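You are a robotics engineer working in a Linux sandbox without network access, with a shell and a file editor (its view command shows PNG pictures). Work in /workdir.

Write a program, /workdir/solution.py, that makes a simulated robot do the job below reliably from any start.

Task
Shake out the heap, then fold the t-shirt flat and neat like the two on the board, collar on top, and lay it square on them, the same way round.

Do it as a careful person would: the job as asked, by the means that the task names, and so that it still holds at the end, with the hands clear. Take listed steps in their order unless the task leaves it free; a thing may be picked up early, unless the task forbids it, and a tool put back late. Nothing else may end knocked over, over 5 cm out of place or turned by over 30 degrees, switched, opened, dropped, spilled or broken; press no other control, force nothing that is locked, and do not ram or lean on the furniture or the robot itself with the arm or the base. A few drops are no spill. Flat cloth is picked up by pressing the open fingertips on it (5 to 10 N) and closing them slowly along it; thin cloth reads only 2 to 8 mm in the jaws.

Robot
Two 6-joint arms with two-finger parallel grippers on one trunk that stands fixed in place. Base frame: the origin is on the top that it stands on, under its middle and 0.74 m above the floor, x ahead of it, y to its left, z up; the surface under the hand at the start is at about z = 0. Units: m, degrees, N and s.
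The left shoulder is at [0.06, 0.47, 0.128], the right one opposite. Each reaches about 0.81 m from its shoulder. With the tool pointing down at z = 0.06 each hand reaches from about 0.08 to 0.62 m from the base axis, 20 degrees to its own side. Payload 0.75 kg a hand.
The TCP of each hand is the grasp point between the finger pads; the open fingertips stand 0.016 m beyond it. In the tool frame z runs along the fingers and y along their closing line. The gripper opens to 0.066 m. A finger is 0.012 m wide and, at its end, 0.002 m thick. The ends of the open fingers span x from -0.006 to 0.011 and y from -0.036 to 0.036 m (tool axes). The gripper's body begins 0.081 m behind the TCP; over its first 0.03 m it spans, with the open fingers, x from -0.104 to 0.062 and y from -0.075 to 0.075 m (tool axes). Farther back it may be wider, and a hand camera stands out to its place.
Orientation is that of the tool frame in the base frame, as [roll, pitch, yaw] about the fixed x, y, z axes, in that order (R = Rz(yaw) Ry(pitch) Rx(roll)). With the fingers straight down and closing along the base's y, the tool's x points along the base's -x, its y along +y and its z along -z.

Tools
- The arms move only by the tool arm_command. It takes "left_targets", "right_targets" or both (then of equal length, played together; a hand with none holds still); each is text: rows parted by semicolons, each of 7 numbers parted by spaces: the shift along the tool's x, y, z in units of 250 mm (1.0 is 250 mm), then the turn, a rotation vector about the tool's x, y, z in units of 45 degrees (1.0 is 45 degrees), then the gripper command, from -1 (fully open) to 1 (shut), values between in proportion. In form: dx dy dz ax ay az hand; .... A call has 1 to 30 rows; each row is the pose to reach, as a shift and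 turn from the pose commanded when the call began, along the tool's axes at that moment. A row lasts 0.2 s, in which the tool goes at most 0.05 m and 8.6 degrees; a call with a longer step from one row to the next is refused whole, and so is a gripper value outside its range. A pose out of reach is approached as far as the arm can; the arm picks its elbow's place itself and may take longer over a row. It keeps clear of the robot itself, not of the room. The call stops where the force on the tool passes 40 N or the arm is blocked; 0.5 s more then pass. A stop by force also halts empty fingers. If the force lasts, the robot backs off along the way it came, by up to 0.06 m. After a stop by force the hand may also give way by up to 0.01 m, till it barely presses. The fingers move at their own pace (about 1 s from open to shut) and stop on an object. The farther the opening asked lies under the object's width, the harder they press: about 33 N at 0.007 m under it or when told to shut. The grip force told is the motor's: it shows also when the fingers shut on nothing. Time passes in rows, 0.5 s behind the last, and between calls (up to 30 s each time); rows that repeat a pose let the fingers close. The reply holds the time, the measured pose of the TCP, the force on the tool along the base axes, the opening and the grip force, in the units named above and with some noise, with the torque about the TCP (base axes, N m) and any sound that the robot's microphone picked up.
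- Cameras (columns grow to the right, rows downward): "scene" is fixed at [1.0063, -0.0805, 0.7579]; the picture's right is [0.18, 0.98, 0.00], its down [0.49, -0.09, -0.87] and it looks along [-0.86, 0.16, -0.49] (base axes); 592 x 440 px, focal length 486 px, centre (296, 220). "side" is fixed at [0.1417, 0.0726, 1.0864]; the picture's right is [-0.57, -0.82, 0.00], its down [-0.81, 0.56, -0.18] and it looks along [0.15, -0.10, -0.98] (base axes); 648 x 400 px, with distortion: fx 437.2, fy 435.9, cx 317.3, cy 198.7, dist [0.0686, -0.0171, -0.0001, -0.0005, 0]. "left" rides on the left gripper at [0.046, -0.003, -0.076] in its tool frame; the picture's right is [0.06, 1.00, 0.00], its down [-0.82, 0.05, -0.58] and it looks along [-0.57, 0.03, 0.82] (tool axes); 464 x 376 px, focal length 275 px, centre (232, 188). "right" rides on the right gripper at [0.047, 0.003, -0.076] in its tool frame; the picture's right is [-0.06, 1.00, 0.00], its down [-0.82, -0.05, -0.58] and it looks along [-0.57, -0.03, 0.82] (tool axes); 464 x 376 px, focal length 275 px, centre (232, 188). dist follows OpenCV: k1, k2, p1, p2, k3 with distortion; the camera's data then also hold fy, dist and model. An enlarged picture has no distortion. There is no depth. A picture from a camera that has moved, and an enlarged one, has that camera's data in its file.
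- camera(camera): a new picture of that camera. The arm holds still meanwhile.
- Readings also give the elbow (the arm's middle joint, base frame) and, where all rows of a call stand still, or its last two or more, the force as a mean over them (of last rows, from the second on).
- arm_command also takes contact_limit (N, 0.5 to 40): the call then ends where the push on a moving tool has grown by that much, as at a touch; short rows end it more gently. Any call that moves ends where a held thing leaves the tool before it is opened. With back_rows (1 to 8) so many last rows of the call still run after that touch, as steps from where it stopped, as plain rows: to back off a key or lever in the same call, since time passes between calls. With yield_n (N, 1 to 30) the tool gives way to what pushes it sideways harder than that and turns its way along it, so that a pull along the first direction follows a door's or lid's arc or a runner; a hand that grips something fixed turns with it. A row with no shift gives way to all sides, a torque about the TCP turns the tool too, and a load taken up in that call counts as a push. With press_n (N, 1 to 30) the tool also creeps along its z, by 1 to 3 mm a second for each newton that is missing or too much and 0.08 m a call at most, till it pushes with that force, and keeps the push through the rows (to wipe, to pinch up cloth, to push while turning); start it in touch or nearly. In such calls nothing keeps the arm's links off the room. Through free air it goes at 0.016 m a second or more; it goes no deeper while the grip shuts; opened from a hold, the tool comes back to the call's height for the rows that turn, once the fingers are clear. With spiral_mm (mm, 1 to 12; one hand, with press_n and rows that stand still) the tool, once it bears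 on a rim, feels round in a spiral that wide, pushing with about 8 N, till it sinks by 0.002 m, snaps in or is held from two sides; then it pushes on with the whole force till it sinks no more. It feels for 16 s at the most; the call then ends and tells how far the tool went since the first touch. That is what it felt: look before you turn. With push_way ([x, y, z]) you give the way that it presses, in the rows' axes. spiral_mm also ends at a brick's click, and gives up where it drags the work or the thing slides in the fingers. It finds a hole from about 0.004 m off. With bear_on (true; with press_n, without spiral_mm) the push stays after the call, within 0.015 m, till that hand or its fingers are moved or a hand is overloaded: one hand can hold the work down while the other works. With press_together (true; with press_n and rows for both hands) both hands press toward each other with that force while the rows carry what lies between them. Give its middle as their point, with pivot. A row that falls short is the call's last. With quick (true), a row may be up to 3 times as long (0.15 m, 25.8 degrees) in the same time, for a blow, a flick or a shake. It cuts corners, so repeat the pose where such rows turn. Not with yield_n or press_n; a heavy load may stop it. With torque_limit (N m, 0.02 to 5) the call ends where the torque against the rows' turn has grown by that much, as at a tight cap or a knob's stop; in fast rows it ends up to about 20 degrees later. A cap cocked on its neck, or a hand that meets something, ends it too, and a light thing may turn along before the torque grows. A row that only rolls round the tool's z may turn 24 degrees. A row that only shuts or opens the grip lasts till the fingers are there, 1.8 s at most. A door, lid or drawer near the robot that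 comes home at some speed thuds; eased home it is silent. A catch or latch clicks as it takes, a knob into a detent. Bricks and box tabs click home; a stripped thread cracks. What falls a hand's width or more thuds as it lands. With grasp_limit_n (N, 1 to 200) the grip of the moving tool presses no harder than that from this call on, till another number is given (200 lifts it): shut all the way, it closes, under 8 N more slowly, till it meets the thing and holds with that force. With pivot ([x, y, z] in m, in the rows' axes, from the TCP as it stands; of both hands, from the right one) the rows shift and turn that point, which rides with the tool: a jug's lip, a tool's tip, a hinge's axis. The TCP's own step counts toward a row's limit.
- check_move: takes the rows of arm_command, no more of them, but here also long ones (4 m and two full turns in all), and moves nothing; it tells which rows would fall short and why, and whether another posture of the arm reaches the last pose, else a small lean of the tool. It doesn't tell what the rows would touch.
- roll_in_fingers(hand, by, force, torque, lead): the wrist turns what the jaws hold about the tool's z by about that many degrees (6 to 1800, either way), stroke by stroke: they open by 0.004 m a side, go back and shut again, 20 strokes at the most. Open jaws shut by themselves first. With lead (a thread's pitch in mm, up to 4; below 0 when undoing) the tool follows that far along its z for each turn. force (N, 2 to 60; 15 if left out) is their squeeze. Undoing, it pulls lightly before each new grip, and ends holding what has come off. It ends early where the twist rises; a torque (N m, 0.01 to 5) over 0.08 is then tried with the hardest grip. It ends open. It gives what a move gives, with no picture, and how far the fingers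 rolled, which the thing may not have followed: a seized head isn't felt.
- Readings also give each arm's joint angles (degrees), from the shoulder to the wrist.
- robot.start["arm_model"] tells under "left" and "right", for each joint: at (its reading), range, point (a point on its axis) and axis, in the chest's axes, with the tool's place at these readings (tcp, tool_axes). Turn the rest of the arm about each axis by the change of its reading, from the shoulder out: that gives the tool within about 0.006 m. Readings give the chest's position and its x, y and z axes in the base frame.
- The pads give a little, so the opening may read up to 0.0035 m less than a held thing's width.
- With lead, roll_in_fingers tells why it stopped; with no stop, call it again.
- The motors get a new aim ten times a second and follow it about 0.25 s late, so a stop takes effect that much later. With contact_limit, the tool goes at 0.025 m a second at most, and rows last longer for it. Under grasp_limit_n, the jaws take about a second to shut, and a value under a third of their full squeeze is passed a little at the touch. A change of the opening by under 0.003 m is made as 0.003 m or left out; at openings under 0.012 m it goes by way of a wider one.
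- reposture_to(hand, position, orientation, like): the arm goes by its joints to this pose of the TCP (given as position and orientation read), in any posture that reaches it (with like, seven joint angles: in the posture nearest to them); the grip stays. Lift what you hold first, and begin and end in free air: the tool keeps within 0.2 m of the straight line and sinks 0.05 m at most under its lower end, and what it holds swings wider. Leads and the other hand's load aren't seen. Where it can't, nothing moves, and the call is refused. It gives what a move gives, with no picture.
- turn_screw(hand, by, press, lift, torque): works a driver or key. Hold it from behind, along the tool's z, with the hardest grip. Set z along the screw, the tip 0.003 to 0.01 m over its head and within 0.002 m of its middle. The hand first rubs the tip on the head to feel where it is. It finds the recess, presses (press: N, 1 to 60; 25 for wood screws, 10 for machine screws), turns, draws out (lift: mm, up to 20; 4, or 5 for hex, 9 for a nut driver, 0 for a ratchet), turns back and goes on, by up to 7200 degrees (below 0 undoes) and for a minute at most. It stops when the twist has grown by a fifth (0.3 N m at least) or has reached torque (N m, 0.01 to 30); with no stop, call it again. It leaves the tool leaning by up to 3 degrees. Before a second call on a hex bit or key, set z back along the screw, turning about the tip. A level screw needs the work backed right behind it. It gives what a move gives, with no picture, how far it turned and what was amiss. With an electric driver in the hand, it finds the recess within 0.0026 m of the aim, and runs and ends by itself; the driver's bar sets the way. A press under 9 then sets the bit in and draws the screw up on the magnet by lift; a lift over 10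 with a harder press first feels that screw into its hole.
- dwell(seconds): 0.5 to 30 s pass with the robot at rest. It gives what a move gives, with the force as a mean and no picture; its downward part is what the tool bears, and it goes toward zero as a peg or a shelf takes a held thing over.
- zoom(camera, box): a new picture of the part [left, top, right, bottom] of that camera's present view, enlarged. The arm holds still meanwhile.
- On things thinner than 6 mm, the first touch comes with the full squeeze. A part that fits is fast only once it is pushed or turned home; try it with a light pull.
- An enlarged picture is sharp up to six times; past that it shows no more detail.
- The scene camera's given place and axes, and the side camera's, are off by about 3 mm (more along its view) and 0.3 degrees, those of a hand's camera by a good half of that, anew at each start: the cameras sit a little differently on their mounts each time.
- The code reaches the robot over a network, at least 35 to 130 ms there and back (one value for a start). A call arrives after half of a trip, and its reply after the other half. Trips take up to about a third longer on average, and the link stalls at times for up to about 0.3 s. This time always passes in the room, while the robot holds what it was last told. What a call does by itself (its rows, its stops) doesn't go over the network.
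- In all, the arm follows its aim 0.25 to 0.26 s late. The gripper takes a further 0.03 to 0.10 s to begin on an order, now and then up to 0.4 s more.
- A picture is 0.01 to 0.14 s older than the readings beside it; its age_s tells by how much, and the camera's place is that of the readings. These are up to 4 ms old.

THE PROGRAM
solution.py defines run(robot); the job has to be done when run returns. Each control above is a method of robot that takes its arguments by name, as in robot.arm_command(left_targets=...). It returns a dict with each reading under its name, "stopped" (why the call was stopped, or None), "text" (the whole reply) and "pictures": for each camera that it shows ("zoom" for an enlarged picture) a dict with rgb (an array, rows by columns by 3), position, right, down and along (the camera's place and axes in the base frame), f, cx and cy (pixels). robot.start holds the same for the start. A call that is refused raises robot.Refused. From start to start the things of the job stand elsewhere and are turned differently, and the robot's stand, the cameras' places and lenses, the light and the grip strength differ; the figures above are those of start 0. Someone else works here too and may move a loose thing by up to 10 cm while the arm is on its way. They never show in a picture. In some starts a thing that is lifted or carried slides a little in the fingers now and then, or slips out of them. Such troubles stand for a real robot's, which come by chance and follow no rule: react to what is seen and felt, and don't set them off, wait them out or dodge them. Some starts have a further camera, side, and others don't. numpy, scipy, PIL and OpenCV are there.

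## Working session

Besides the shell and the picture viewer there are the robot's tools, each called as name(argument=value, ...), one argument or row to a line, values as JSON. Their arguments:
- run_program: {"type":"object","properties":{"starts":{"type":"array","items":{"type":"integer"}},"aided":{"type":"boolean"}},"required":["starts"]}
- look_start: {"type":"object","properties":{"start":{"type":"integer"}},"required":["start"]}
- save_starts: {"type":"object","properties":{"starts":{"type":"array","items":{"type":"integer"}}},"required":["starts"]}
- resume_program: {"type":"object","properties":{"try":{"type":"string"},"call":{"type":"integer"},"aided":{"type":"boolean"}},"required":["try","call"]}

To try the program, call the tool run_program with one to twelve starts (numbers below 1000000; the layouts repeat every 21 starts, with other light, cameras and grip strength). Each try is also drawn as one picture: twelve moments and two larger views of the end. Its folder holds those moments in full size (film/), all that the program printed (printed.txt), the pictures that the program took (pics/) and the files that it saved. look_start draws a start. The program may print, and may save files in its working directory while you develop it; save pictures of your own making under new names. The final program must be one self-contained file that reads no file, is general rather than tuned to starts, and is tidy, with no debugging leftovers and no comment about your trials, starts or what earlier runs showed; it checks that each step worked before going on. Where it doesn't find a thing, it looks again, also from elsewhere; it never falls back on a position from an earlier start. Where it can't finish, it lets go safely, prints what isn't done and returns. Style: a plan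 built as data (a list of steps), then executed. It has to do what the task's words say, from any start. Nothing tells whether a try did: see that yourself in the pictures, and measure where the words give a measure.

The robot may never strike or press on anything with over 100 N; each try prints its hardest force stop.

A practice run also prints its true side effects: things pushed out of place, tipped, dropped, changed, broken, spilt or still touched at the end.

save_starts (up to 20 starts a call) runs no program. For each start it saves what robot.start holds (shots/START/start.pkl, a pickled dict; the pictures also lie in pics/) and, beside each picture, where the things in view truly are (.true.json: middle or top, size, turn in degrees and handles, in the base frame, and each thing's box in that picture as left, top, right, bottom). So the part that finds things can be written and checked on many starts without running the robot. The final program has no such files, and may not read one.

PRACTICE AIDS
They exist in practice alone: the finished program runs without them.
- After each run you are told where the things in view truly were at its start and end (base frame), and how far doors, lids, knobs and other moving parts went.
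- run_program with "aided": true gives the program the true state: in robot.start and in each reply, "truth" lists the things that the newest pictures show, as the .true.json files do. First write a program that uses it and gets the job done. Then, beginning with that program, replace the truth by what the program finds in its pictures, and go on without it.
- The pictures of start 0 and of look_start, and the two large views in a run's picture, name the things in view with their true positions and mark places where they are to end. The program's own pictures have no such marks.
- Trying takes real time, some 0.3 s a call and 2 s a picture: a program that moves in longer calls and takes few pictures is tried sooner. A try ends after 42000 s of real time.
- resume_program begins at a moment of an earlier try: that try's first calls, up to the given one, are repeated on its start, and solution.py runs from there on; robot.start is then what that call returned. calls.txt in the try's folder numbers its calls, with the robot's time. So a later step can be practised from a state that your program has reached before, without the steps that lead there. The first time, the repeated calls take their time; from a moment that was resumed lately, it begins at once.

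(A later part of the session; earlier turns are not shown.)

```bash
cd /workdir; for l in 0 20 4; do echo "== $l"; grep -E "STROKE|RIM|  AT|TROUBLE|short" runs/021_start$l/log.txt | cut -c1-190; done; cat tmp/rl.py | head -30
```

```text
== 0
  STROKE (-0.09,0.12) 345x10 -> [-0.189, 0.179] 7.6
  RIM n=14 shift=[0.004, -0.0] tip=[-0.002, 0.023] z=0.050 f=[-0.298, 0.138],29.0 f=[-0.302, 0.139],28.0 s=[-0.298, 0.138],28.0
  RIM n=18 shift=[0.002, -0.008] tip=[0.001, 0.01] z=0.010 f=[-0.3, 0.135],30.0 f=[-0.304, 0.136],28.0 s=[-0.3, 0.135],29.0
  RIM n=23 shift=[0.002, -0.008] tip=[-0.0, -0.013] z=0.012 s=[-0.302, 0.133],29.0 f=[-0.309, 0.131],30.0 f=[-0.306, 0.129],31.0
  AT [-0.092, 0.271, 0.013, 18.889, 17.608, 42.107, 0.036] s=[-0.203, 0.17],6.0 f=[-0.21, 0.171],6.0 f=[-0.209, 0.167],8.0
  STROKE (-0.00,0.12) 0x9 -> [-0.072, 0.184] 6.1
  RIM n=32 shift=[0.012, 0.011] tip=[-0.013, 0.016] z=0.054 f=[-0.208, 0.167],8.0 f=[-0.21, 0.171],6.0 s=[-0.203, 0.17],6.0
  RIM n=36 shift=[0.006, 0.007] tip=[0.002, 0.002] z=0.012 s=[-0.203, 0.169],6.0 f=[-0.209, 0.167],8.0 f=[-0.21, 0.17],6.0
  AT [0.06, 0.188, 0.012, 4.66, 24.897, 79.676, 0.036] s=[-0.076, 0.184],4.0 f=[-0.082, 0.182],6.0 f=[-0.084, 0.185],5.0
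  STROKE (-0.04,0.12) 0x7 -> [0.016, 0.198] -0.8
  RIM n=45 shift=[-0.003, 0.014] tip=[0.002, 0.01] z=0.058 f=[-0.082, 0.182],6.0 f=[-0.084, 0.185],5.0 s=[-0.076, 0.184],4.0
  RIM n=49 shift=[-0.004, 0.012] tip=[0.003, -0.0] z=0.013 s=[-0.076, 0.184],4.0 f=[-0.082, 0.182],6.0 f=[-0.084, 0.185],5.0
  AT [0.151, 0.243, 0.013, -9.402, 24.679, 110.62, 0.036] s=[0.015, 0.209],-5.0 f=[0.009, 0.208],-3.0 f=[0.007, 0.212],-5.0
  STROKE (0.09,0.12) 285x2 -> [0.017, 0.187] -7.4
  RIM n=58 shift=[-0.002, 0.013] tip=[0.002, 0.011] z=0.057 f=[0.009, 0.208],-3.0 f=[0.008, 0.212],-5.0 s=[0.015, 0.209],-5.0
  RIM n=62 shift=[-0.002, 0.012] tip=[-0.001, 0.004] z=0.012 s=[0.015, 0.209],-5.0 f=[0.009, 0.208],-3.0 f=[0.008, 0.212],-5.0
  AT [0.141, 0.078, 0.011, -8.441, 24.367, 108.952, 0.036] s=[0.025, 0.191],-11.0 f=[0.019, 0.191],-9.0 f=[0.018, 0.194],-11.0
  STROKE (-0.04,0.12) 165x11 -> [-0.13, 0.21] 4.5
  RIM n=71 shift=[-0.002, 0.014] tip=[0.005, 0.005] z=0.056 f=[0.019, 0.191],-9.0 f=[0.018, 0.194],-11.0 s=[0.025, 0.191],-11.0
  RIM n=75 shift=[-0.002, 0.015] tip=[0.001, -0.0] z=0.013 s=[0.025, 0.191],-11.0 f=[0.019, 0.191],-9.0 f=[0.018, 0.194],-11.0
  AT [0.002, 0.262, 0.013, 10.892, 22.327, 65.31, 0.036] s=[-0.115, 0.194],9.0 f=[-0.121, 0.191],11.0 f=[-0.123, 0.194],9.0
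  STROKE (-0.04,0.12) 165x13 -> [-0.291, 0.15] 27.4
  RIM n=84 shift=[-0.0, 0.013] tip=[-0.004, 0.001] z=0.054 f=[-0.121, 0.191],11.0 f=[-0.123, 0.194],9.0 s=[-0.115, 0.194],9.0
  RIM n=88 shift=[0.004, 0.012] tip=[-0.005, 0.002] z=0.013 s=[-0.116, 0.193],9.0 f=[-0.123, 0.194],9.0 f=[-0.121, 0.191],11.0
  AT [-0.189, 0.249, 0.013, 24.137, 5.406, 11.873, 0.036] s=[-0.265, 0.139],31.0 f=[-0.272, 0.137],32.0 f=[-0.269, 0.135],33.0
  STROKE (0.09,0.12) 150x2 -> [-0.301, 0.143] 30.2
  RIM n=95 shift=[-0.0, 0.008] tip=[0.001, 0.006] z=0.053 f=[-0.269, 0.135],33.0 f=[-0.272, 0.137],32.0 s=[-0.265, 0.139],31.0
  RIM n=99 shift=[-0.0, 0.008] tip=[0.0, -0.003] z=0.012 f=[-0.27, 0.135],33.0 s=[-0.265, 0.139],31.0 f=[-0.273, 0.137],32.0
  AT [-0.142, 0.13, 0.012, 22.222, 11.756, 26.506, 0.036] f=[-0.296, 0.135],33.0 s=[-0.292, 0.14],31.0 f=[-0.299, 0.137],32.0
== 20
  STROKE (-0.04,0.12) 330x10 -> [-0.175, 0.208] -1.6
  RIM n=15 shift=[0.007, -0.035] tip=[-0.002, 0.057] z=0.048 f=[-0.31, 0.22],18.0 f=[-0.314, 0.222],17.0 s=[-0.31, 0.22],18.0
  RIM n=19 shift=[0.004, -0.043] tip=[0.003, 0.012] z=0.010 f=[-0.322, 0.218],17.0 f=[-0.32, 0.216],18.0 s=[-0.316, 0.217],18.0
  RIM n=24 shift=[0.014, -0.05] tip=[-0.014, -0.011] z=0.017 s=[-0.327, 0.213],18.0 f=[-0.336, 0.213],18.0 f=[-0.335, 0.21],20.0
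  AT [-0.104, 0.235, 0.013, 11.152, 23.097, 61.433, 0.036] s=[-0.212, 0.182],5.0 f=[-0.221, 0.184],4.0 f=[-0.221, 0.181],6.0
  STROKE (-0.04,0.12) 0x13 -> [-0.016, 0.215] -5.5
  RIM n=33 shift=[0.026, -0.013] tip=[-0.025, 0.035] z=0.054 f=[-0.22, 0.181],6.0 s=[-0.211, 0.182],5.0 f=[-0.22, 0.184],4.0
  RIM n=37 shift=[0.021, -0.022] tip=[0.009, 0.011] z=0.010 s=[-0.212, 0.181],4.0 f=[-0.221, 0.183],4.0 f=[-0.221, 0.18],6.0
  RIM n=42 shift=[-0.0, -0.017] tip=[0.025, -0.017] z=0.014 s=[-0.213, 0.18],4.0 f=[-0.228, 0.181],5.0 f=[-0.228, 0.178],6.0
  AT [0.079, 0.223, 0.011, -8.417, 24.48, 109.031, 0.036] s=[-0.033, 0.191],-3.0 f=[-0.048, 0.194],-2.0 f=[-0.048, 0.191],-1.0
  STROKE (-0.00,0.12) 330x3 -> [0.004, 0.181] -6.3
  RIM n=51 shift=[-0.0, 0.004] tip=[-0.004, 0.021] z=0.057 s=[-0.033, 0.191],-3.0 f=[-0.048, 0.191],-1.0 f=[-0.048, 0.194],-2.0
  RIM n=55 shift=[0.002, 0.0] tip=[0.0, 0.006] z=0.011 s=[-0.033, 0.191],-3.0 f=[-0.048, 0.194],-2.0 f=[-0.048, 0.191],-1.0
  AT [0.128, 0.162, 0.011, -9.034, 24.592, 110.297, 0.035] s=[-0.002, 0.171],-6.0 f=[-0.016, 0.175],-6.0 f=[-0.016, 0.172],-5.0
  STROKE (-0.04,0.12) 165x11 -> [-0.15, 0.19] 8.6
  RIM n=64 shift=[0.023, 0.005] tip=[-0.025, 0.017] z=0.050 s=[-0.002, 0.171],-6.0 f=[-0.016, 0.172],-5.0 f=[-0.016, 0.175],-6.0
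  RIM n=68 shift=[-0.003, 0.005] tip=[0.026, 0.004] z=0.011 s=[-0.002, 0.171],-6.0 f=[-0.016, 0.175],-6.0 f=[-0.016, 0.172],-5.0
  AT [-0.035, 0.22, 0.013, 14.842, 20.418, 56.421, 0.036] s=[-0.153, 0.168],8.0 f=[-0.168, 0.169],8.0 f=[-0.168, 0.166],10.0
  STROKE (0.04,0.12) 135x10 -> [-0.281, 0.234] 17.1
  RIM n=77 shift=[0.013, -0.006] tip=[-0.021, 0.019] z=0.050 s=[-0.153, 0.168],8.0 f=[-0.168, 0.166],10.0 f=[-0.168, 0.169],8.0
  RIM n=81 shift=[0.013, -0.006] tip=[-0.002, 0.001] z=0.013 s=[-0.154, 0.167],8.0 f=[-0.168, 0.165],10.0 f=[-0.169, 0.168],8.0
  AT [-0.155, 0.203, 0.015, 23.014, 12.583, 31.041, 0.037] s=[-0.279, 0.215],17.0 f=[-0.293, 0.21],19.0 f=[-0.294, 0.213],17.0
== 4
  STROKE (-0.04,0.12) 330x13 -> [-0.18, 0.176] 19.5
  RIM n=20 shift=[-0.023, -0.016] tip=[0.023, 0.039] z=0.050 f=[-0.343, 0.148],41.0 f=[-0.347, 0.148],39.0 s=[-0.343, 0.148],40.0
  RIM n=23 shift=[-0.025, -0.027] tip=[0.009, 0.011] z=0.018 f=[-0.361, 0.139],41.0 f=[-0.358, 0.137],42.0 s=[-0.355, 0.139],41.0
  RIM n=27 shift=[-0.02, -0.037] tip=[-0.005, -0.003] z=0.023 s=[-0.363, 0.131],44.0 f=[-0.37, 0.128],44.0 f=[-0.368, 0.127],45.0
  AT [-0.123, 0.248, 0.02, 21.591, 15.05, 34.902, 0.036] s=[-0.214, 0.167],21.0 f=[-0.221, 0.167],20.0 f=[-0.22, 0.165],22.0
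  STROKE (-0.04,0.12) 345x11 -> [-0.066, 0.188] 6.3
  RIM n=36 shift=[-0.0, -0.015] tip=[0.002, 0.041] z=0.051 f=[-0.217, 0.167],22.0 f=[-0.218, 0.169],20.0 s=[-0.211, 0.168],21.0
  RIM n=40 shift=[-0.006, -0.019] tip=[0.004, 0.01] z=0.015 s=[-0.218, 0.164],20.0 f=[-0.226, 0.165],20.0 f=[-0.225, 0.162],21.0
  RIM n=44 shift=[-0.003, -0.025] tip=[0.002, -0.018] z=0.021 s=[-0.226, 0.159],20.0 f=[-0.243, 0.155],21.0 f=[-0.244, 0.151],23.0
  AT [0.015, 0.235, 0.018, 4.201, 25.583, 79.522, 0.036] s=[-0.08, 0.175],9.0 f=[-0.097, 0.175],10.0 f=[-0.099, 0.17],12.0
  STROKE (-0.04,0.12) 0x9 -> [0.038, 0.205] 4.7
  RIM n=53 shift=[0.013, 0.0] tip=[-0.01, 0.023] z=0.052 s=[-0.08, 0.175],9.0 f=[-0.099, 0.17],12.0 f=[-0.097, 0.175],10.0
  RIM n=57 shift=[0.004, 0.004] tip=[0.011, -0.004] z=0.018 s=[-0.081, 0.175],9.0 f=[-0.098, 0.174],9.0 f=[-0.1, 0.17],12.0
  AT [0.157, 0.246, 0.016, -9.102, 24.46, 110.742, 0.036] s=[0.041, 0.201],5.0 f=[0.024, 0.202],5.0 f=[0.022, 0.197],7.0
  STROKE (0.09,0.12) 210x4 -> [-0.01, 0.184] -1.7
  RIM n=66 shift=[0.017, 0.004] tip=[-0.019, 0.023] z=0.056 s=[0.041, 0.201],5.0 f=[0.022, 0.197],7.0 f=[0.024, 0.202],5.0
  RIM n=69 shift=[0.016, 0.008] tip=[-0.001, -0.003] z=0.019 s=[0.041, 0.199],4.0 f=[0.025, 0.2],5.0 f=[0.022, 0.196],7.0
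  AT [0.117, 0.069, 0.019, -3.578, 24.172, 100.886, 0.035] s=[0.006, 0.18],-5.0 f=[-0.01, 0.184],-5.0 f=[-0.013, 0.18],-3.0
  STROKE (-0.09,0.12) 345x2 -> [0.018, 0.178] -5.8
  RIM n=78 shift=[0.018, 0.009] tip=[-0.015, 0.006] z=0.058 s=[0.006, 0.18],-5.0 f=[-0.013, 0.18],-3.0 f=[-0.01, 0.184],-5.0
  RIM n=82 shift=[0.02, 0.013] tip=[-0.002, -0.005] z=0.016 s=[0.006, 0.18],-5.0 f=[-0.01, 0.184],-5.0 f=[-0.013, 0.18],-3.0
  AT [0.152, 0.237, 0.016, -12.796, 22.943, 120.431, 0.036] s=[0.025, 0.175],-8.0 f=[0.008, 0.18],-8.0 f=[0.005, 0.176],-5.0
  STROKE (-0.04,0.12) 165x9 -> [-0.109, 0.186] 5.8
  RIM n=91 shift=[0.017, 0.01] tip=[-0.019, 0.018] z=0.056 s=[0.025, 0.175],-8.0 f=[0.005, 0.176],-5.0 f=[0.008, 0.18],-8.0
  RIM n=95 shift=[0.018, 0.013] tip=[-0.0, -0.003] z=0.017 s=[0.024, 0.175],-8.0 f=[0.008, 0.179],-8.0 f=[0.005, 0.176],-5.0
  AT [0.013, 0.218, 0.018, 9.299, 23.458, 70.626, 0.036] s=[-0.103, 0.189],-1.0 f=[-0.12, 0.191],0.0 f=[-0.122, 0.187],2.0
  STROKE (-0.00,0.12) 120x11 -> [-0.211, 0.262] 23.4
  RIM n=104 shift=[0.008, -0.004] tip=[-0.013, 0.017] z=0.053 s=[-0.103, 0.189],0.0 f=[-0.123, 0.187],2.0 f=[-0.12, 0.192],0.0
  RIM n=107 shift=[0.002, 0.002] tip=[0.003, -0.006] z=0.019 s=[-0.104, 0.189],-1.0 f=[-0.12, 0.192],0.0 f=[-0.123, 0.187],2.0
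  AT [-0.108, 0.297, 0.02, 25.053, 8.466, 21.119, 0.035] s=[-0.205, 0.255],16.0 f=[-0.222, 0.252],16.0 f=[-0.223, 0.247],18.0
  STROKE (-0.09,0.12) 150x10 -> [-0.308, 0.227] 39.5
     TEXT left hand out of reach, approached as far as the arm can: row 3 (row 3: the arm would meet the robot's body; short by 0.051 m and 5.0 degrees) | left joints allow a turn about the 
     TEXT left hand out of reach, approached as far as the arm can: row 2 (row 2: the arm would meet the robot's body; short by 0.027 m and 2.0 degrees) | left joints allow a turn about the 
     TEXT left hand out of reach, approached as far as the arm can: row 3 (row 3: the arm would meet the robot's body; short by 0.009 m and 7.0 degrees) | left joints allow a turn about the 
  TROUBLE a move fell short w:1560/put_back:1430/bring:1151/hitch_on:1092/move:345
  STROKE (-0.09,0.12) 150x10 -> [-0.308, 0.227] 39.5
     TEXT left hand out of reach, approached as far as the arm can: row 7 (row 7: the arm would meet the robot's body; short by 0.04 m and 4.0 degrees) | left joints allow a turn about the t
     TEXT left hand out of reach, approached as far as the arm can: row 2 (row 2: the arm would meet the robot's body; short by 0.016 m and 5.0 degrees) | left joints allow a turn about the 
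     TEXT left hand out of reach, approached as far as the arm can: row 1 (row 1: the arm would meet the robot's body; short by 0.008 m and 8.0 degrees) | left joints allow a turn about the 
  TROUBLE a move fell short w:1560/put_back:1430/bring:1151/hitch_on:1092/move:345
  STROKE (-0.09,0.12) 150x10 -> [-0.308, 0.227] 39.5
     TEXT left hand out of reach, approached as far as the arm can: row 5 (row 5: the arm would meet the robot's body; short by 0.04 m and 4.0 degrees) | left joints allow a turn about the t
     TEXT left hand out of reach, approached as far as the arm can: row 1 (row 1: the arm would meet the robot's body; short by 0.002 m and 8.0 degrees) | left joints allow a turn about the 
     TEXT left hand out of reach, approached as far as the arm can: row 3 (row 3: the arm would meet the robot's body; short by 0.009 m and 7.0 degrees) | left joints allow a turn about the 
  TROUBLE a move fell short w:1560/put_back:1430/bring:1151/hitch_on:1092/move:345
  STROKE (-0.09,0.12) 150x10 -> [-0.308, 0.227] 39.5
     TEXT left hand out of reach, approached as far as the arm can: row 6 (row 6: the arm would meet the robot's body; short by 0.043 m and 4.0 degrees) | left joints allow a turn about the 
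     TEXT left hand out of reach, approached as far as the arm can: row 2 (row 2: the arm would meet the robot's body; short by 0.024 m and 4.0 degrees) | left joints allow a turn about the 
     TEXT left hand out of reach, approached as far as the arm can: row 2 (row 2: the arm would meet the robot's body; short by 0.022 m and 5.0 degrees) | left joints allow a turn about the 
  TROUBLE a move fell short w:1560/put_back:1430/bring:1151/hitch_on:1092/move:345
  STROKE (-0.09,0.12) 150x10 -> [-0.308, 0.227] 39.5
     TEXT left hand out of reach, approached as far as the arm can: row 3 (row 3: the arm would meet the robot's body; short by 0.041 m and 4.0 degrees) | left joints allow a turn about the 
     TEXT left hand out of reach, approached as far as the arm can: row 2 (row 2: the arm would meet the robot's body; short by 0.023 m and 4.0 degrees) | left joints allow a turn about the 
     TEXT left hand out of reach, approached as far as the arm can: row 2 (row 2: the arm would meet the robot's body; short by 0.015 m and 4.0 degrees) | left joints allow a turn about the 
"""rl.py RUN lane lo hi: compact stroke log"""
import sys,re
L=open(f'/workdir/runs/{sys.argv[1]}_start{sys.argv[2]}/log.txt').read().splitlines(); lo,hi=map(int,sys.argv[3:5]); n=0; show=False
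for l in L:
    m=re.match(r'\[(\d+) t=(\S+)',l)
    if m: n=int(m[1]); show='stroke' in l and 'arm_command' in l; head=f"{n} {'P' if 'press_n' in l else ' '}{'STOP' if 'STOP' in l else ''} r{(re.search(r'left_targets=(\d+)',l) or [0,0])[1]}"
    if not lo<=n<=hi: continue
    if show and l.startswith('     l p='): F=re.search(r'F=(\[.*?\])',l)[1]
    if show and l.startswith('     l aim'): print(head,l[7:].replace('.0,',',').replace('.0]',']').replace(' ',''),'F',F.replace(' ',''))
    elif show and 'TEXT' in l and len(sys.argv)>5: print(l[:330])
    elif re.match(r'  (STROKE|RIM|PILE|AT)',l): print('  '+re.sub(r', ',',',l)[:170].replace('s=','').strip())
```

```bash
cd /workdir; for l in 5 13; do echo "== $l"; grep -E "STROKE|RIM|  AT|TROUBLE|short|PILE" runs/021_start$l/log.txt | cut -c1-170 | head -16; done; echo == 5; awk '/^\[3[0-9] /,/^\[40 /' runs/021_start5/log.txt | cut -c1-200 | head -30
```

```text
== 5
  PILE n=12 [-0.311, 0.204] 48.8
  STROKE (-0.09,0.12) 315x10 -> [-0.223, 0.201] 25.5
     TEXT left hand out of reach, approached as far as the arm can: row 9 (row 9: joint 1 at its end (1 is at the shoulder); short by 0.017 m and 2.0 degrees) | left join
  RIM n=15 shift=[0.0, 0.009] tip=[-0.004, 0.007] z=0.060 f=[-0.314, 0.205],51.0 f=[-0.318, 0.204],49.0 s=[-0.314, 0.205],50.0
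  RIM n=19 shift=[0.0, 0.006] tip=[-0.003, -0.003] z=0.007 f=[-0.314, 0.205],51.0 f=[-0.318, 0.204],49.0 s=[-0.314, 0.205],50.0
     TEXT left hand out of reach, approached as far as the arm can: row 6 (row 6: the arm would meet the robot's body; short by 0.006 m and 1.0 degrees) | left joints all
  AT [-0.224, 0.358, 0.008, 25.95, -5.082, -11.726, 0.036] f=[-0.267, 0.205],41.0 f=[-0.272, 0.205],40.0 s=[-0.267, 0.205],41.0
     TEXT left hand out of reach, approached as far as the arm can: row 1 (row 1: the arm would meet the robot's body; short by 0.038 m and 1.0 degrees) | left joints all
     TEXT left hand out of reach, approached as far as the arm can: row 1 (row 1: the arm would meet the robot's body; short by 0.04 m and 1.0 degrees) | left joints allo
     TEXT left hand out of reach, approached as far as the arm can: row 1 (row 1: the arm would meet the robot's body; short by 0.04 m and 1.0 degrees) | left joints allo
     TEXT left hand out of reach, approached as far as the arm can: row 1 (row 1: the arm would meet the robot's body; short by 0.039 m and 1.0 degrees) | left joints all
     TEXT left hand out of reach, approached as far as the arm can: row 1 (row 1: the arm would meet the robot's body; short by 0.04 m and 1.0 degrees) | left joints allo
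     TEXT left hand out of reach, approached as far as the arm can: row 1 (row 1: the arm would meet the robot's body; short by 0.039 m and 1.0 degrees) | left joints all
     TEXT left hand out of reach, approached as far as the arm can: row 1 (row 1: the arm would meet the robot's body; short by 0.04 m and 1.0 degrees) | left joints allo
     TEXT left hand out of reach, approached as far as the arm can: row 1 (row 1: the arm would meet the robot's body; short by 0.037 m and 1.0 degrees) | left joints all
     TEXT left hand out of reach, approached as far as the arm can: row 1 (row 1: the arm would meet the robot's body; short by 0.038 m and 1.0 degrees) | left joints all
== 13
  PILE n=12 [-0.276, 0.073] 56.8
  STROKE (-0.09,0.12) 0x13 -> [-0.193, 0.222] 38.8
  RIM n=14 shift=[0.002, -0.01] tip=[0.002, 0.032] z=0.049 f=[-0.278, 0.072],57.0 f=[-0.282, 0.071],56.0 s=[-0.277, 0.072],57.0
  RIM n=18 shift=[-0.004, -0.016] tip=[0.005, 0.007] z=0.016 f=[-0.281, 0.065],59.0 f=[-0.285, 0.064],57.0 s=[-0.281, 0.065],58.0
  RIM n=23 shift=[0.001, -0.015] tip=[-0.001, -0.008] z=0.017 f=[-0.281, 0.065],59.0 f=[-0.285, 0.064],57.0 s=[-0.281, 0.064],58.0
     TEXT left hand out of reach, approached as far as the arm can: row 12 (row 12: the arm would meet the robot's body; short by 0.006 m and 0.0 degrees) | left joints a
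  AT [-0.193, 0.328, 0.017, 26.334, -5.752, -13.024, 0.036] f=[-0.219, 0.188],43.0 f=[-0.223, 0.188],42.0 s=[-0.219, 0.188],42.0
     TEXT left hand out of reach, approached as far as the arm can: row 1 (row 1: the arm would meet the robot's body; short by 0.039 m and 1.0 degrees) | left joints all
     TEXT left hand out of reach, approached as far as the arm can: row 1 (row 1: the arm would meet the robot's body; short by 0.037 m and 1.0 degrees) | left joints all
     TEXT left hand out of reach, approached as far as the arm can: row 1 (row 1: the arm would meet the robot's body; short by 0.041 m and 0.0 degrees) | left joints all
     TEXT left hand out of reach, approached as far as the arm can: row 1 (row 1: the arm would meet the robot's body; short by 0.038 m and 1.0 degrees) | left joints all
     TEXT left hand out of reach, approached as far as the arm can: row 1 (row 1: the arm would meet the robot's body; short by 0.038 m and 1.0 degrees) | left joints all
     TEXT left hand out of reach, approached as far as the arm can: row 1 (row 1: the arm would meet the robot's body; short by 0.041 m and 1.0 degrees) | left joints all
     TEXT left hand out of reach, approached as far as the arm can: row 1 (row 1: the arm would meet the robot's body; short by 0.041 m and 1.0 degrees) | left joints all
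     TEXT left hand out of reach, approached as far as the arm can: row 1 (row 1: the arm would meet the robot's body; short by 0.039 m and 1.0 degrees) | left joints all
     TEXT left hand out of reach, approached as far as the arm can: row 1 (row 1: the arm would meet the robot's body; short by 0.041 m and 1.0 degrees) | left joints all
== 5
[30 t=30.9 w=139 cpu=0.01] arm_command glimpse/glimpse_from/play left_targets=7 quick=True
     l p=[-0.2155, 0.3619, 0.0224] o=[-179.1, 26.2, 35.0] F=[-6.4, 1.9, 8.1] op=0.0355 gf=0.0 q=[163, -8, 0, 148, -27, 16, 42]
     TEXT left hand out of reach, approached as far as the arm can: row 1 (row 1: the arm would meet the robot's body; short by 0.038 m and 1.0 degrees) | left joints allow a turn about the tool's z o
     TRUTH {"own_corners": [[0.019, -0.101, 0.002], [-0.022, -0.167, 0.001], [-0.123, -0.097, 0.001], [0.053, -0.164, 0.003]], "neck": [-0.144, -0.182, 0.002], "top_z": 0.126, "lies_open": 0.17}
     l aim=[-0.172, 0.321, 0.27] [-9.0, 0.0, 0.0] got=[-0.221, 0.358, 0.008] [26.0, -5.0, -12.0]
[31 t=31.8 w=143 cpu=0.02] arm_command glimpse/glimpse_from/play left_targets=8 quick=True
     l p=[-0.2155, 0.3618, 0.0224] o=[-179.1, 26.2, 35.0] F=[-6.1, 0.8, 8.6] op=0.0355 gf=0.0 q=[163, -8, 0, 148, -27, 16, 42]
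     TEXT left hand out of reach, approached as far as the arm can: row 1 (row 1: the arm would meet the robot's body; short by 0.041 m and 1.0 degrees) | left joints allow a turn about the tool's z o
     TRUTH {"own_corners": [[0.019, -0.101, 0.002], [-0.022, -0.167, 0.001], [-0.123, -0.097, 0.001], [0.053, -0.164, 0.003]], "neck": [-0.144, -0.182, 0.002], "top_z": 0.126, "lies_open": 0.17}
     l aim=[-0.117, 0.293, 0.27] [-9.0, 0.0, 0.0] got=[-0.221, 0.358, 0.008] [26.0, -5.0, -12.0]
[32 t=32.7 w=147 cpu=0.03] arm_command glimpse/glimpse_from/play left_targets=8 quick=True
     l p=[-0.2154, 0.3618, 0.0224] o=[-179.1, 26.2, 35.0] F=[-6.6, 0.8, 8.5] op=0.0355 gf=0.0 q=[163, -8, 0, 148, -27, 16, 42]
     TEXT left hand out of reach, approached as far as the arm can: row 1 (row 1: the arm would meet the robot's body; short by 0.044 m and 1.0 degrees) | left joints allow a turn about the tool's z o
     TRUTH {"own_corners": [[0.019, -0.101, 0.002], [-0.022, -0.167, 0.001], [-0.123, -0.097, 0.001], [0.053, -0.164, 0.003]], "neck": [-0.144, -0.182, 0.002], "top_z": 0.126, "lies_open": 0.17}
     l aim=[-0.117, 0.293, 0.27] [-9.0, 0.0, 0.0] got=[-0.221, 0.358, 0.008] [26.0, -5.0, -12.0]
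[33 t=33.6 w=151 cpu=0.02] arm_command glimpse/glimpse_from/play left_targets=8 quick=True
     l p=[-0.2154, 0.3618, 0.0224] o=[-179.1, 26.2, 35.0] F=[-5.7, 1.4, 8.9] op=0.0355 gf=0.1 q=[163, -8, 0, 148, -27, 16, 42]
     TEXT left hand out of reach, approached as far as the arm can: row 1 (row 1: the arm would meet the robot's body; short by 0.037 m and 1.0 degrees) | left joints allow a turn about the tool's z o
     TRUTH {"own_corners": [[0.019, -0.101, 0.002], [-0.022, -0.167, 0.001], [-0.123, -0.097, 0.001], [0.053, -0.164, 0.003]], "neck": [-0.144, -0.182, 0.002], "top_z": 0.126, "lies_open": 0.17}
     l aim=[-0.117, 0.293, 0.27] [-9.0, 0.0, 0.0] got=[-0.221, 0.358, 0.008] [26.0, -5.0, -12.0]
[34 t=34.5 w=155 cpu=0.02] arm_command glimpse/glimpse_from/play left_targets=7 quick=True
     l p=[-0.2153, 0.3618, 0.0224] o=[-179.1, 26.2, 35.0] F=[-6.0, 1.3, 8.4] op=0.0355 gf=0.1 q=[163, -8, 0, 148, -27, 16, 42]
     TEXT left hand out of reach, approached as far as the arm can: row 1 (row 1: the arm would meet the robot's body; short by 0.039 m and 1.0 degrees) | left joints allow a turn about the tool's z o
     TRUTH {"own_corners": [[0.019, -0.101, 0.002], [-0.022, -0.167, 0.001], [-0.123, -0.097, 0.001], [0.053, -0.164, 0.003]], "neck": [-0.144, -0.182, 0.002], "top_z": 0.126, "lies_open": 0.17}
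     l aim=[-0.181, 0.405, 0.27] [-9.0, 0.0, 0.0] got=[-0.221, 0.358, 0.008] [26.0, -5.0, -12.0]
[35 t=35.3 w=159 cpu=0.02] arm_command glimpse/glimpse_from/play left_targets=7 quick=True
     l p=[-0.2153, 0.3618, 0.0224] o=[-179.1, 26.2, 35.0] F=[-6.1, 1.7, 8.7] op=0.0355 gf=0.0 q=[163, -8, 0, 148, -27, 16, 42]
     TEXT left hand out of reach, approached as far as the arm can: row 1 (row 1: the arm would meet the robot's body; short by 0.041 m and 1.0 degrees) | left joints allow a turn about the tool's z o
     TRUTH {"own_corners": [[0.019, -0.101, 0.002], [-0.022, -0.167, 0.001], [-0.123, -0.097, 0.001], [0.053, -0.164, 0.003]], "neck": [-0.144, -0.182, 0.002], "top_z": 0.126, "lies_open": 0.17}
     l aim=[-0.181, 0.405, 0.27] [-9.0, 0.0, 0.0] got=[-0.221, 0.358, 0.008] [26.0, -5.0, -12.0]
```

```bash
cd /workdir; for l in 16 1 15; do echo "== $l"; grep -E "STROKE|  AT|TROUBLE" runs/021_start$l/log.txt | sed 's/, /,/g' | awk '/STROKE/{printf "%s %s %s %s %s | ", $2,$3,$4,$5,$6; next} /AT/{print substr($2,1,22),$3,$4,$5; next} {print}' | cut -c1-170; done
```

```text
== 16
(-0.07,0.08) 315x12 -> [-0.137,0.259] 46.9 | [-0.135,0.359,0.042,1. f=[-0.14,0.26],50.0 f=[-0.144,0.259],50.0 s=[-0.15,0.258],51.0
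(0.07,0.08) 225x10 -> [-0.157,0.153] 26.2 | [-0.06,0.123,0.04,-0.4 f=[-0.165,0.141],32.0 f=[-0.169,0.142],32.0 s=[-0.178,0.142],35.0
(-0.07,0.08) 330x4 -> [-0.114,0.147] 24.0 | [-0.071,0.235,0.042,0. f=[-0.119,0.142],26.0 f=[-0.123,0.143],25.0 s=[-0.133,0.145],29.0
(0.07,-0.08) 135x3 -> [-0.144,0.163] 18.9 | [-0.196,0.067,0.042,-0 f=[-0.143,0.153],21.0 f=[-0.147,0.155],21.0 s=[-0.156,0.158],24.0
(-0.07,-0.08) 15x13 -> [0.017,0.206] -1.4 | [-0.058,0.277,0.042,1. s=[0.009,0.213],3.0 f=[0.019,0.204],-1.0 f=[0.017,0.207],0.0
(-0.07,0.08) 270x2 -> [0.018,0.184] -4.5 | [0.105,0.24,0.04,-0.96 f=[0.02,0.179],-4.0 f=[0.017,0.182],-4.0 s=[0.01,0.19],0.0
(-0.04,0.12) 165x12 -> [-0.141,0.179] 13.2 | [-0.046,0.254,0.015,15 s=[-0.132,0.192],12.0 f=[-0.153,0.179],13.0 f=[-0.152,0.174],13.0
(-0.09,0.12) 135x13 -> [-0.259,0.195] 43.8 | [-0.033,0.302,0.015,17 s=[-0.132,0.192],12.0 f=[-0.153,0.179],13.0 f=[-0.152,0.174],13.0
(-0.09,0.12) 150x11 -> [-0.253,0.161] 35.9 | [-0.035,0.302,0.015,17 s=[-0.132,0.192],12.0 f=[-0.153,0.178],14.0 f=[-0.152,0.174],13.0
(-0.09,0.12) 165x13 -> [-0.283,0.117] 34.0 | [-0.031,0.299,0.015,16 s=[-0.132,0.192],12.0 f=[-0.153,0.178],14.0 f=[-0.152,0.174],13.0
(-0.09,0.12) 150x10 -> [-0.242,0.165] 32.3 | [-0.032,0.301,0.015,16 s=[-0.132,0.192],12.0 f=[-0.153,0.178],14.0 f=[-0.152,0.174],13.0
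(-0.09,0.12) 165x13 -> [-0.282,0.114] 35.5 | [-0.033,0.303,0.017,17 s=[-0.132,0.192],12.0 f=[-0.153,0.178],14.0 f=[-0.152,0.174],13.0
(-0.09,0.12) 150x12 -> [-0.262,0.158] 36.7 | [-0.03,0.296,0.017,16. s=[-0.132,0.192],12.0 f=[-0.153,0.178],14.0 f=[-0.152,0.174],13.0
(-0.09,0.12) 150x10 -> [-0.242,0.165] 32.7 | [-0.031,0.3,0.016,16.0 s=[-0.132,0.192],12.0 f=[-0.153,0.178],14.0 f=[-0.152,0.174],13.0
(-0.09,0.12) 150x11 -> [-0.254,0.163] 34.9 | [-0.033,0.303,0.016,16 s=[-0.132,0.192],12.0 f=[-0.153,0.178],14.0 f=[-0.152,0.174],13.0
  TROUBLE the board does not get to its place w:1560/put_back:1430/bring:1154/soft:1631/require:59
(-0.09,0.12) 150x11 -> [-0.253,0.163] 34.6 | [-0.031,0.297,0.016,16 s=[-0.132,0.192],12.0 f=[-0.153,0.178],14.0 f=[-0.152,0.174],13.0
(-0.09,0.12) 150x11 -> [-0.253,0.163] 34.8 | [-0.031,0.298,0.016,16 s=[-0.132,0.192],12.0 f=[-0.153,0.178],14.0 f=[-0.152,0.174],13.0
(-0.09,0.12) 165x13 -> [-0.283,0.117] 34.1 | [-0.032,0.302,0.015,16 s=[-0.132,0.192],12.0 f=[-0.153,0.178],14.0 f=[-0.152,0.174],13.0
(-0.09,0.12) 150x10 -> [-0.242,0.165] 32.3 | [-0.029,0.301,0.016,16 s=[-0.132,0.192],12.0 f=[-0.153,0.178],14.0 f=[-0.152,0.174],13.0
(-0.09,0.12) 165x13 -> [-0.282,0.114] 35.5 | [-0.029,0.299,0.016,16 s=[-0.132,0.192],12.0 f=[-0.153,0.178],14.0 f=[-0.152,0.174],13.0
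(-0.09,0.12) 150x10 -> [-0.242,0.165] 32.5 | [-0.029,0.3,0.016,16.1 s=[-0.132,0.192],12.0 f=[-0.153,0.178],14.0 f=[-0.152,0.174],13.0
(-0.09,0.12) 150x11 -> [-0.253,0.16] 36.4 | 
== 1
(-0.07,-0.08) 15x7 -> [-0.175,0.218] 38.4 | [-0.272,0.216,0.046,0. f=[-0.159,0.211],43.0 f=[-0.155,0.211],44.0 s=[-0.155,0.21],43.0
(0.07,0.08) 240x7 -> [-0.15,0.141] 27.1 | [-0.052,0.118,0.045,-0 f=[-0.143,0.125],32.0 f=[-0.147,0.127],31.0 s=[-0.144,0.126],32.0
(-0.07,-0.08) 45x6 -> [-0.123,0.193] 16.2 | [-0.217,0.227,0.045,1. f=[-0.115,0.184],23.0 f=[-0.118,0.186],22.0 s=[-0.114,0.185],23.0
(-0.07,0.08) 330x5 -> [-0.059,0.186] 9.9 | [0.011,0.264,0.044,0.4 f=[-0.047,0.171],13.0 f=[-0.05,0.174],12.0 s=[-0.047,0.172],13.0
(-0.07,0.00) 0x8 -> [0.055,0.19] -0.8 | [0.05,0.252,0.043,0.60 f=[0.064,0.177],2.0 f=[0.061,0.179],1.0 s=[0.063,0.178],3.0
(0.07,0.08) 195x4 -> [0.012,0.182] -6.5 | [0.086,0.105,0.044,0.0 f=[0.017,0.172],-3.0 f=[0.015,0.175],-4.0 s=[0.017,0.174],-3.0
(-0.04,0.12) 165x12 -> [-0.151,0.188] 10.0 | [-0.043,0.259,0.019,15 s=[-0.149,0.177],13.0 f=[-0.154,0.177],12.0 f=[-0.154,0.174],13.0
(-0.09,0.12) 165x12 -> [-0.287,0.127] 33.6 | [-0.229,0.273,0.015,24 s=[-0.275,0.124],39.0 f=[-0.28,0.121],39.0 f=[-0.278,0.119],40.0
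(0.09,0.12) 15x8 -> [-0.222,0.191] 51.3 | [-0.057,0.237,0.015,25 f=[-0.211,0.178],53.0 s=[-0.209,0.184],52.0 f=[-0.214,0.18],52.0
(-0.04,0.12) 210x3 -> [-0.233,0.142] 48.9 | [-0.161,0.264,0.014,24 s=[-0.221,0.138],51.0 f=[-0.226,0.134],51.0 f=[-0.223,0.132],52.0
== 15
(-0.07,-0.08) 30x10 -> [-0.175,0.217] 30.2 | [-0.275,0.227,0.046,1. f=[-0.169,0.216],35.0 f=[-0.173,0.217],33.0 s=[-0.169,0.215],34.0
(-0.00,0.08) 285x7 -> [-0.109,0.159] 20.2 | [-0.033,0.185,0.043,-1 f=[-0.107,0.157],24.0 f=[-0.111,0.159],22.0 s=[-0.107,0.157],23.0
(-0.07,-0.08) 15x11 -> [0.019,0.203] 1.8 | [-0.062,0.261,0.043,1. f=[0.025,0.208],9.0 f=[0.021,0.209],8.0 s=[0.023,0.206],9.0
(0.07,0.00) 195x3 -> [-0.015,0.195] 2.2 | [-0.009,0.129,0.043,-0 f=[-0.007,0.197],4.0 f=[-0.01,0.199],3.0 s=[-0.008,0.197],4.0
(-0.07,0.08) 330x3 -> [0.019,0.18] -3.7 | [0.105,0.24,0.04,-0.65 f=[0.026,0.18],-1.0 f=[0.022,0.182],-2.0 s=[0.024,0.179],-1.0
(-0.04,0.12) 165x13 -> [-0.155,0.174] 14.6 | [-0.043,0.232,0.015,17 f=[-0.154,0.178],12.0 f=[-0.158,0.179],11.0 s=[-0.155,0.177],12.0
(-0.09,0.12) 180x13 -> [-0.308,0.094] 26.5 | [-0.244,0.22,0.021,24. f=[-0.291,0.089],30.0 f=[-0.295,0.089],29.0 s=[-0.292,0.087],31.0
(0.09,0.12) 0x8 -> [-0.201,0.134] 42.2 | [-0.058,0.124,0.017,24 f=[-0.205,0.085],49.0 f=[-0.208,0.083],49.0 s=[-0.205,0.083],50.0
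(-0.04,0.12) 90x3 -> [-0.226,0.111] 54.3 | [-0.239,0.208,0.021,24 s=[-0.237,0.088],59.0 f=[-0.242,0.079],59.0 f=[-0.245,0.078],58.0
(-0.09,0.12) 345x3 -> [-0.228,0.113] 55.0 | [-0.242,0.267,0.021,25 s=[-0.222,0.109],55.0 f=[-0.228,0.101],55.0 f=[-0.231,0.1],54.0
```

View /workdir/runs/021_start5/film.png

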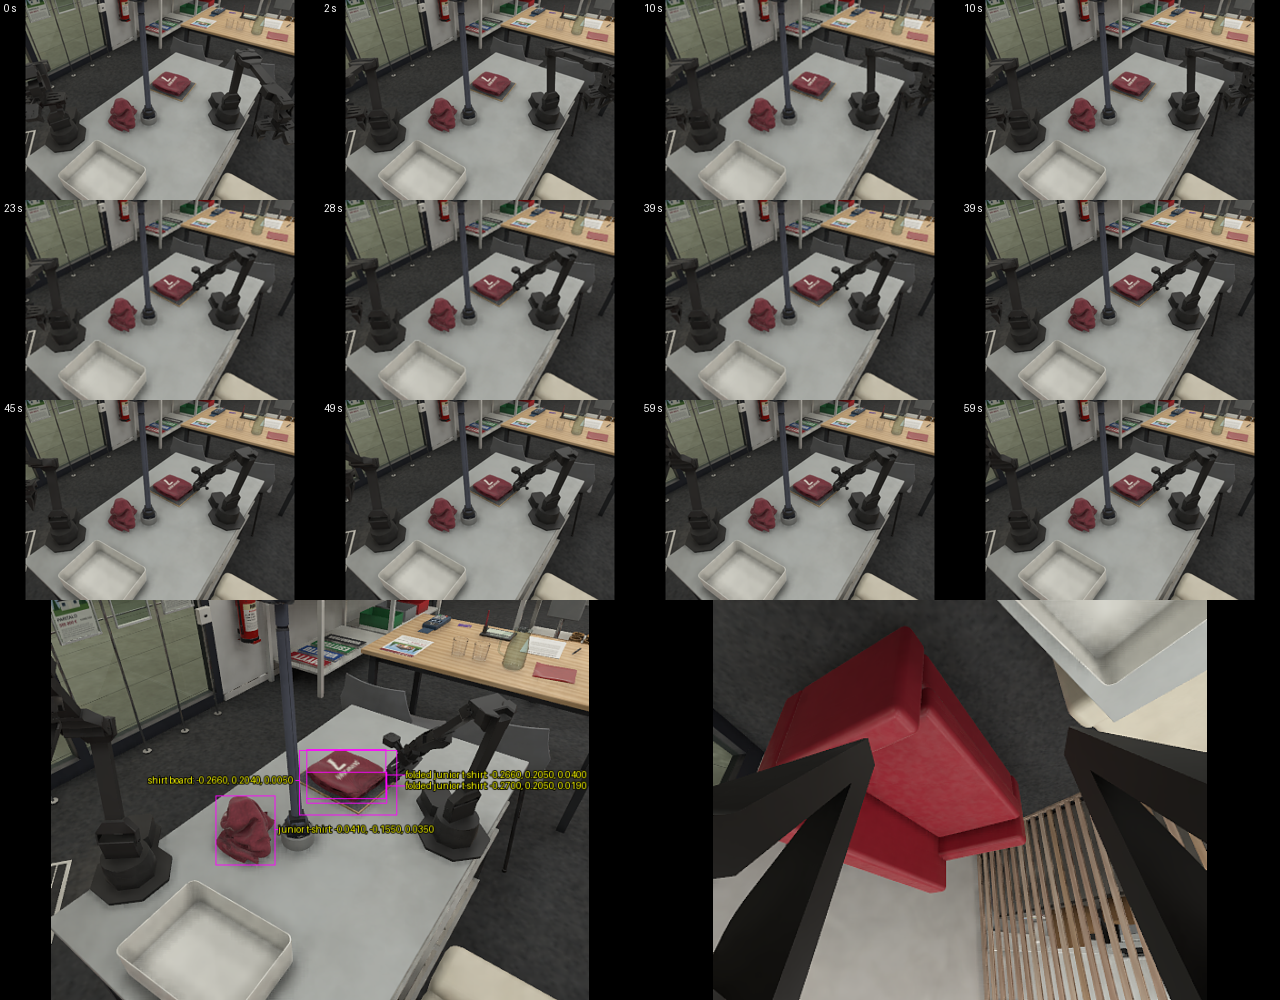

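```bash
cd /workdir; grep -h -B1 "robot's body" runs/0*/log.txt | grep " l p=" | sed 's/F=.*q=/q=/' | awk '{k=substr($0,1,28); if(!(k in s)){s[k]=1; print}}' | tail -40 | cut -c6-120
```

```text
l p=[-0.1908, 0.3582, 0.0503] o=[-180.0, 25.2, 48.0] q=[166, -15, 0, 148, -29, 29, 57]
l p=[-0.1907, 0.358, 0.0499] o=[-180.0, 25.2, 48.0] q=[166, -15, 0, 148, -29, 29, 57]
l p=[-0.1871, 0.3572, 0.0467] o=[-179.9, 24.9, 48.1] q=[165, -15, 0, 148, -28, 29, 56]
l p=[-0.1905, 0.3591, 0.0508] o=[179.9, 25.4, 47.4] q=[166, -16, 0, 148, -29, 29, 56]
l p=[-0.1904, 0.3591, 0.0507] o=[179.9, 25.4, 47.4] q=[166, -16, 0, 148, -29, 29, 56]
l p=[-0.1901, 0.3591, 0.0504] o=[179.9, 25.3, 47.4] q=[166, -16, 0, 148, -29, 29, 56]
l p=[-0.0454, 0.1109, 0.0402] o=[-137.6, 2.3, -24.0] q=[108, 40, 0, 76, -3, 106, -97]
l p=[-0.0459, 0.1091, 0.0402] o=[-139.1, 2.7, -24.2] q=[108, 39, 0, 76, -2, 105, -97]
l p=[-0.0457, 0.1121, 0.0401] o=[-139.7, 2.5, -23.8] q=[108, 38, 0, 78, -2, 104, -97]
l p=[-0.1228, 0.3189, 0.0227] o=[-179.9, 26.2, 43.1] q=[142, -20, 0, 159, -9, 14, 14]
l p=[-0.0424, 0.306, 0.0234] o=[179.8, 25.3, 23.1] q=[101, -24, 0, 162, 39, 34, -88]
l p=[-0.1239, 0.3392, 0.0471] o=[-179.2, 23.1, 49.9] q=[151, -26, 0, 156, -15, 29, 33]
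l p=[-0.0765, 0.3978, 0.1153] o=[-179.8, 19.1, 19.6] q=[146, -53, 0, 153, 6, 62, -16]
l p=[-0.08, 0.3972, 0.1126] o=[-179.8, 7.3, 20.1] q=[151, -42, 0, 148, 2, 67, -10]
l p=[-0.0845, 0.3926, 0.108] o=[-171.2, -10.6, 19.9] q=[145, -24, 0, 138, 6, 78, -16]
l p=[-0.0869, 0.3824, 0.1091] o=[178.2, 22.4, 20.0] q=[144, -51, 0, 154, 5, 55, -18]
l p=[-0.087, 0.3819, 0.102] o=[178.7, 10.2, 20.7] q=[148, -40, 0, 149, 1, 61, -11]
l p=[-0.0871, 0.3818, 0.1021] o=[178.7, 10.1, 20.7] q=[148, -40, 0, 149, 1, 61, -11]
l p=[-0.0867, 0.3854, 0.1133] o=[178.8, 22.5, 19.7] q=[144, -52, 0, 154, 6, 56, -18]
l p=[-0.0844, 0.3856, 0.1082] o=[179.2, 18.3, 20.6] q=[145, -48, 0, 153, 4, 58, -16]
l p=[-0.0934, 0.3827, 0.1059] o=[-179.3, -4.7, 20.5] q=[150, -27, 0, 140, 0, 72, -9]
l p=[-0.0854, 0.3857, 0.1141] o=[178.5, 22.0, 20.1] q=[145, -52, 0, 154, 5, 57, -16]
l p=[-0.0845, 0.3849, 0.1076] o=[179.3, 10.1, 21.0] q=[148, -41, 0, 148, 1, 63, -11]
l p=[-0.0891, 0.3835, 0.1063] o=[-179.8, -1.2, 20.9] q=[150, -31, 0, 142, 0, 70, -9]
l p=[-0.0825, 0.3851, 0.1133] o=[178.6, 22.1, 20.0] q=[144, -53, 0, 154, 6, 57, -18]
l p=[-0.0843, 0.3838, 0.107] o=[179.2, 9.8, 20.8] q=[148, -41, 0, 148, 1, 63, -12]
l p=[-0.0903, 0.3814, 0.1003] o=[-179.7, -0.6, 21.0] q=[149, -30, 0, 143, 0, 68, -10]
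l p=[-0.218, 0.3618, 0.0226] o=[-179.3, 26.4, 34.6] q=[164, -7, 0, 148, -28, 16, 43]
l p=[-0.2161, 0.3619, 0.0224] o=[-179.1, 26.2, 34.9] q=[163, -8, 0, 148, -27, 16, 42]
l p=[-0.2158, 0.3619, 0.0225] o=[-179.1, 26.2, 34.9] q=[163, -8, 0, 148, -27, 16, 42]
l p=[-0.2157, 0.3619, 0.0224] o=[-179.1, 26.2, 34.9] q=[163, -8, 0, 148, -27, 16, 42]
l p=[-0.2156, 0.3619, 0.0224] o=[-179.1, 26.2, 35.0] q=[163, -8, 0, 148, -27, 16, 42]
l p=[-0.2155, 0.3619, 0.0224] o=[-179.1, 26.2, 35.0] q=[163, -8, 0, 148, -27, 16, 42]
l p=[-0.2155, 0.3618, 0.0224] o=[-179.1, 26.2, 35.0] q=[163, -8, 0, 148, -27, 16, 42]
l p=[-0.2154, 0.3618, 0.0224] o=[-179.1, 26.2, 35.0] q=[163, -8, 0, 148, -27, 16, 42]
l p=[-0.2153, 0.3618, 0.0224] o=[-179.1, 26.2, 35.0] q=[163, -8, 0, 148, -27, 16, 42]
l p=[-0.2153, 0.3619, 0.0225] o=[-179.1, 26.2, 35.0] q=[163, -8, 0, 148, -27, 16, 42]
l p=[-0.2152, 0.3619, 0.0225] o=[-179.1, 26.1, 35.0] q=[163, -8, 0, 148, -27, 16, 42]
l p=[-0.2148, 0.3616, 0.0226] o=[-179.2, 26.1, 35.0] q=[163, -8, 0, 148, -27, 16, 42]
l p=[-0.2147, 0.3616, 0.0226] o=[-179.2, 26.1, 35.0] q=[163, -8, 0, 148, -27, 16, 42]
```

```bash
cd /workdir/tmp; cat rv2.py; python rl.py 021 20 13 24; python rl.py 021 4 19 28
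```

```text
"""rv2.py RUN lane:k ..: hover and last picture before the drag of the k-th rim stroke"""
from res import *
ims=[]
for a in sys.argv[2:]:
    s,k=a.split(':'); d=f'/workdir/runs/{sys.argv[1]}_start{s}'; b=[b for b in open(d+'/log.txt').read().split('  STROKE ') if 'RIM n' in b][int(k)]
    n0=int(re.search(r'RIM n=(\d+)',b)[1]); N=[int(x) for x in re.findall(r'\[(\d+) [^\n]*camera=left',b.split('PILE')[0])]
    for n in (n0,N[-2] if len(N)>2 else N[-1]):
        im=pic(f'{d}/my{n:03d}_left.png')['rgb'][20:200,110:350]; im=(255*(im/255.)**.7).astype('u1'); cv2.putText(im,f'{a} n{n}',(2,12),0,.45,(0,0,255),1); ims.append(im)
cv2.imwrite('o.png',tile(ims,6)[...,::-1])
  RIM n=15 shift=[0.007,-0.035] tip=[-0.002,0.057] z=0.048 f=[-0.31,0.22],18.0 f=[-0.314,0.222],17.0 [-0.31,0.22],18.0
  RIM n=19 shift=[0.004,-0.043] tip=[0.003,0.012] z=0.010 f=[-0.322,0.218],17.0 f=[-0.32,0.216],18.0 [-0.316,0.217],18.0
  RIM n=24 shift=[0.014,-0.05] tip=[-0.014,-0.011] z=0.017 [-0.327,0.213],18.0 f=[-0.336,0.213],18.0 f=[-0.335,0.21],20.0
  RIM n=20 shift=[-0.023,-0.016] tip=[0.023,0.039] z=0.050 f=[-0.343,0.148],41.0 f=[-0.347,0.148],39.0 [-0.343,0.148],40.0
  RIM n=23 shift=[-0.025,-0.027] tip=[0.009,0.011] z=0.018 f=[-0.361,0.139],41.0 f=[-0.358,0.137],42.0 [-0.355,0.139],41.0
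  RIM n=27 shift=[-0.02,-0.037] tip=[-0.005,-0.003] z=0.023 [-0.363,0.131],44.0 f=[-0.37,0.128],44.0 f=[-0.368,0.127],45.0
28 P r15 aim=[-0.114,0.249,0.023][20,15,35]got=[-0.123,0.248,0.02][22,15,35] F [-7.0,-2.7,10.5]
```

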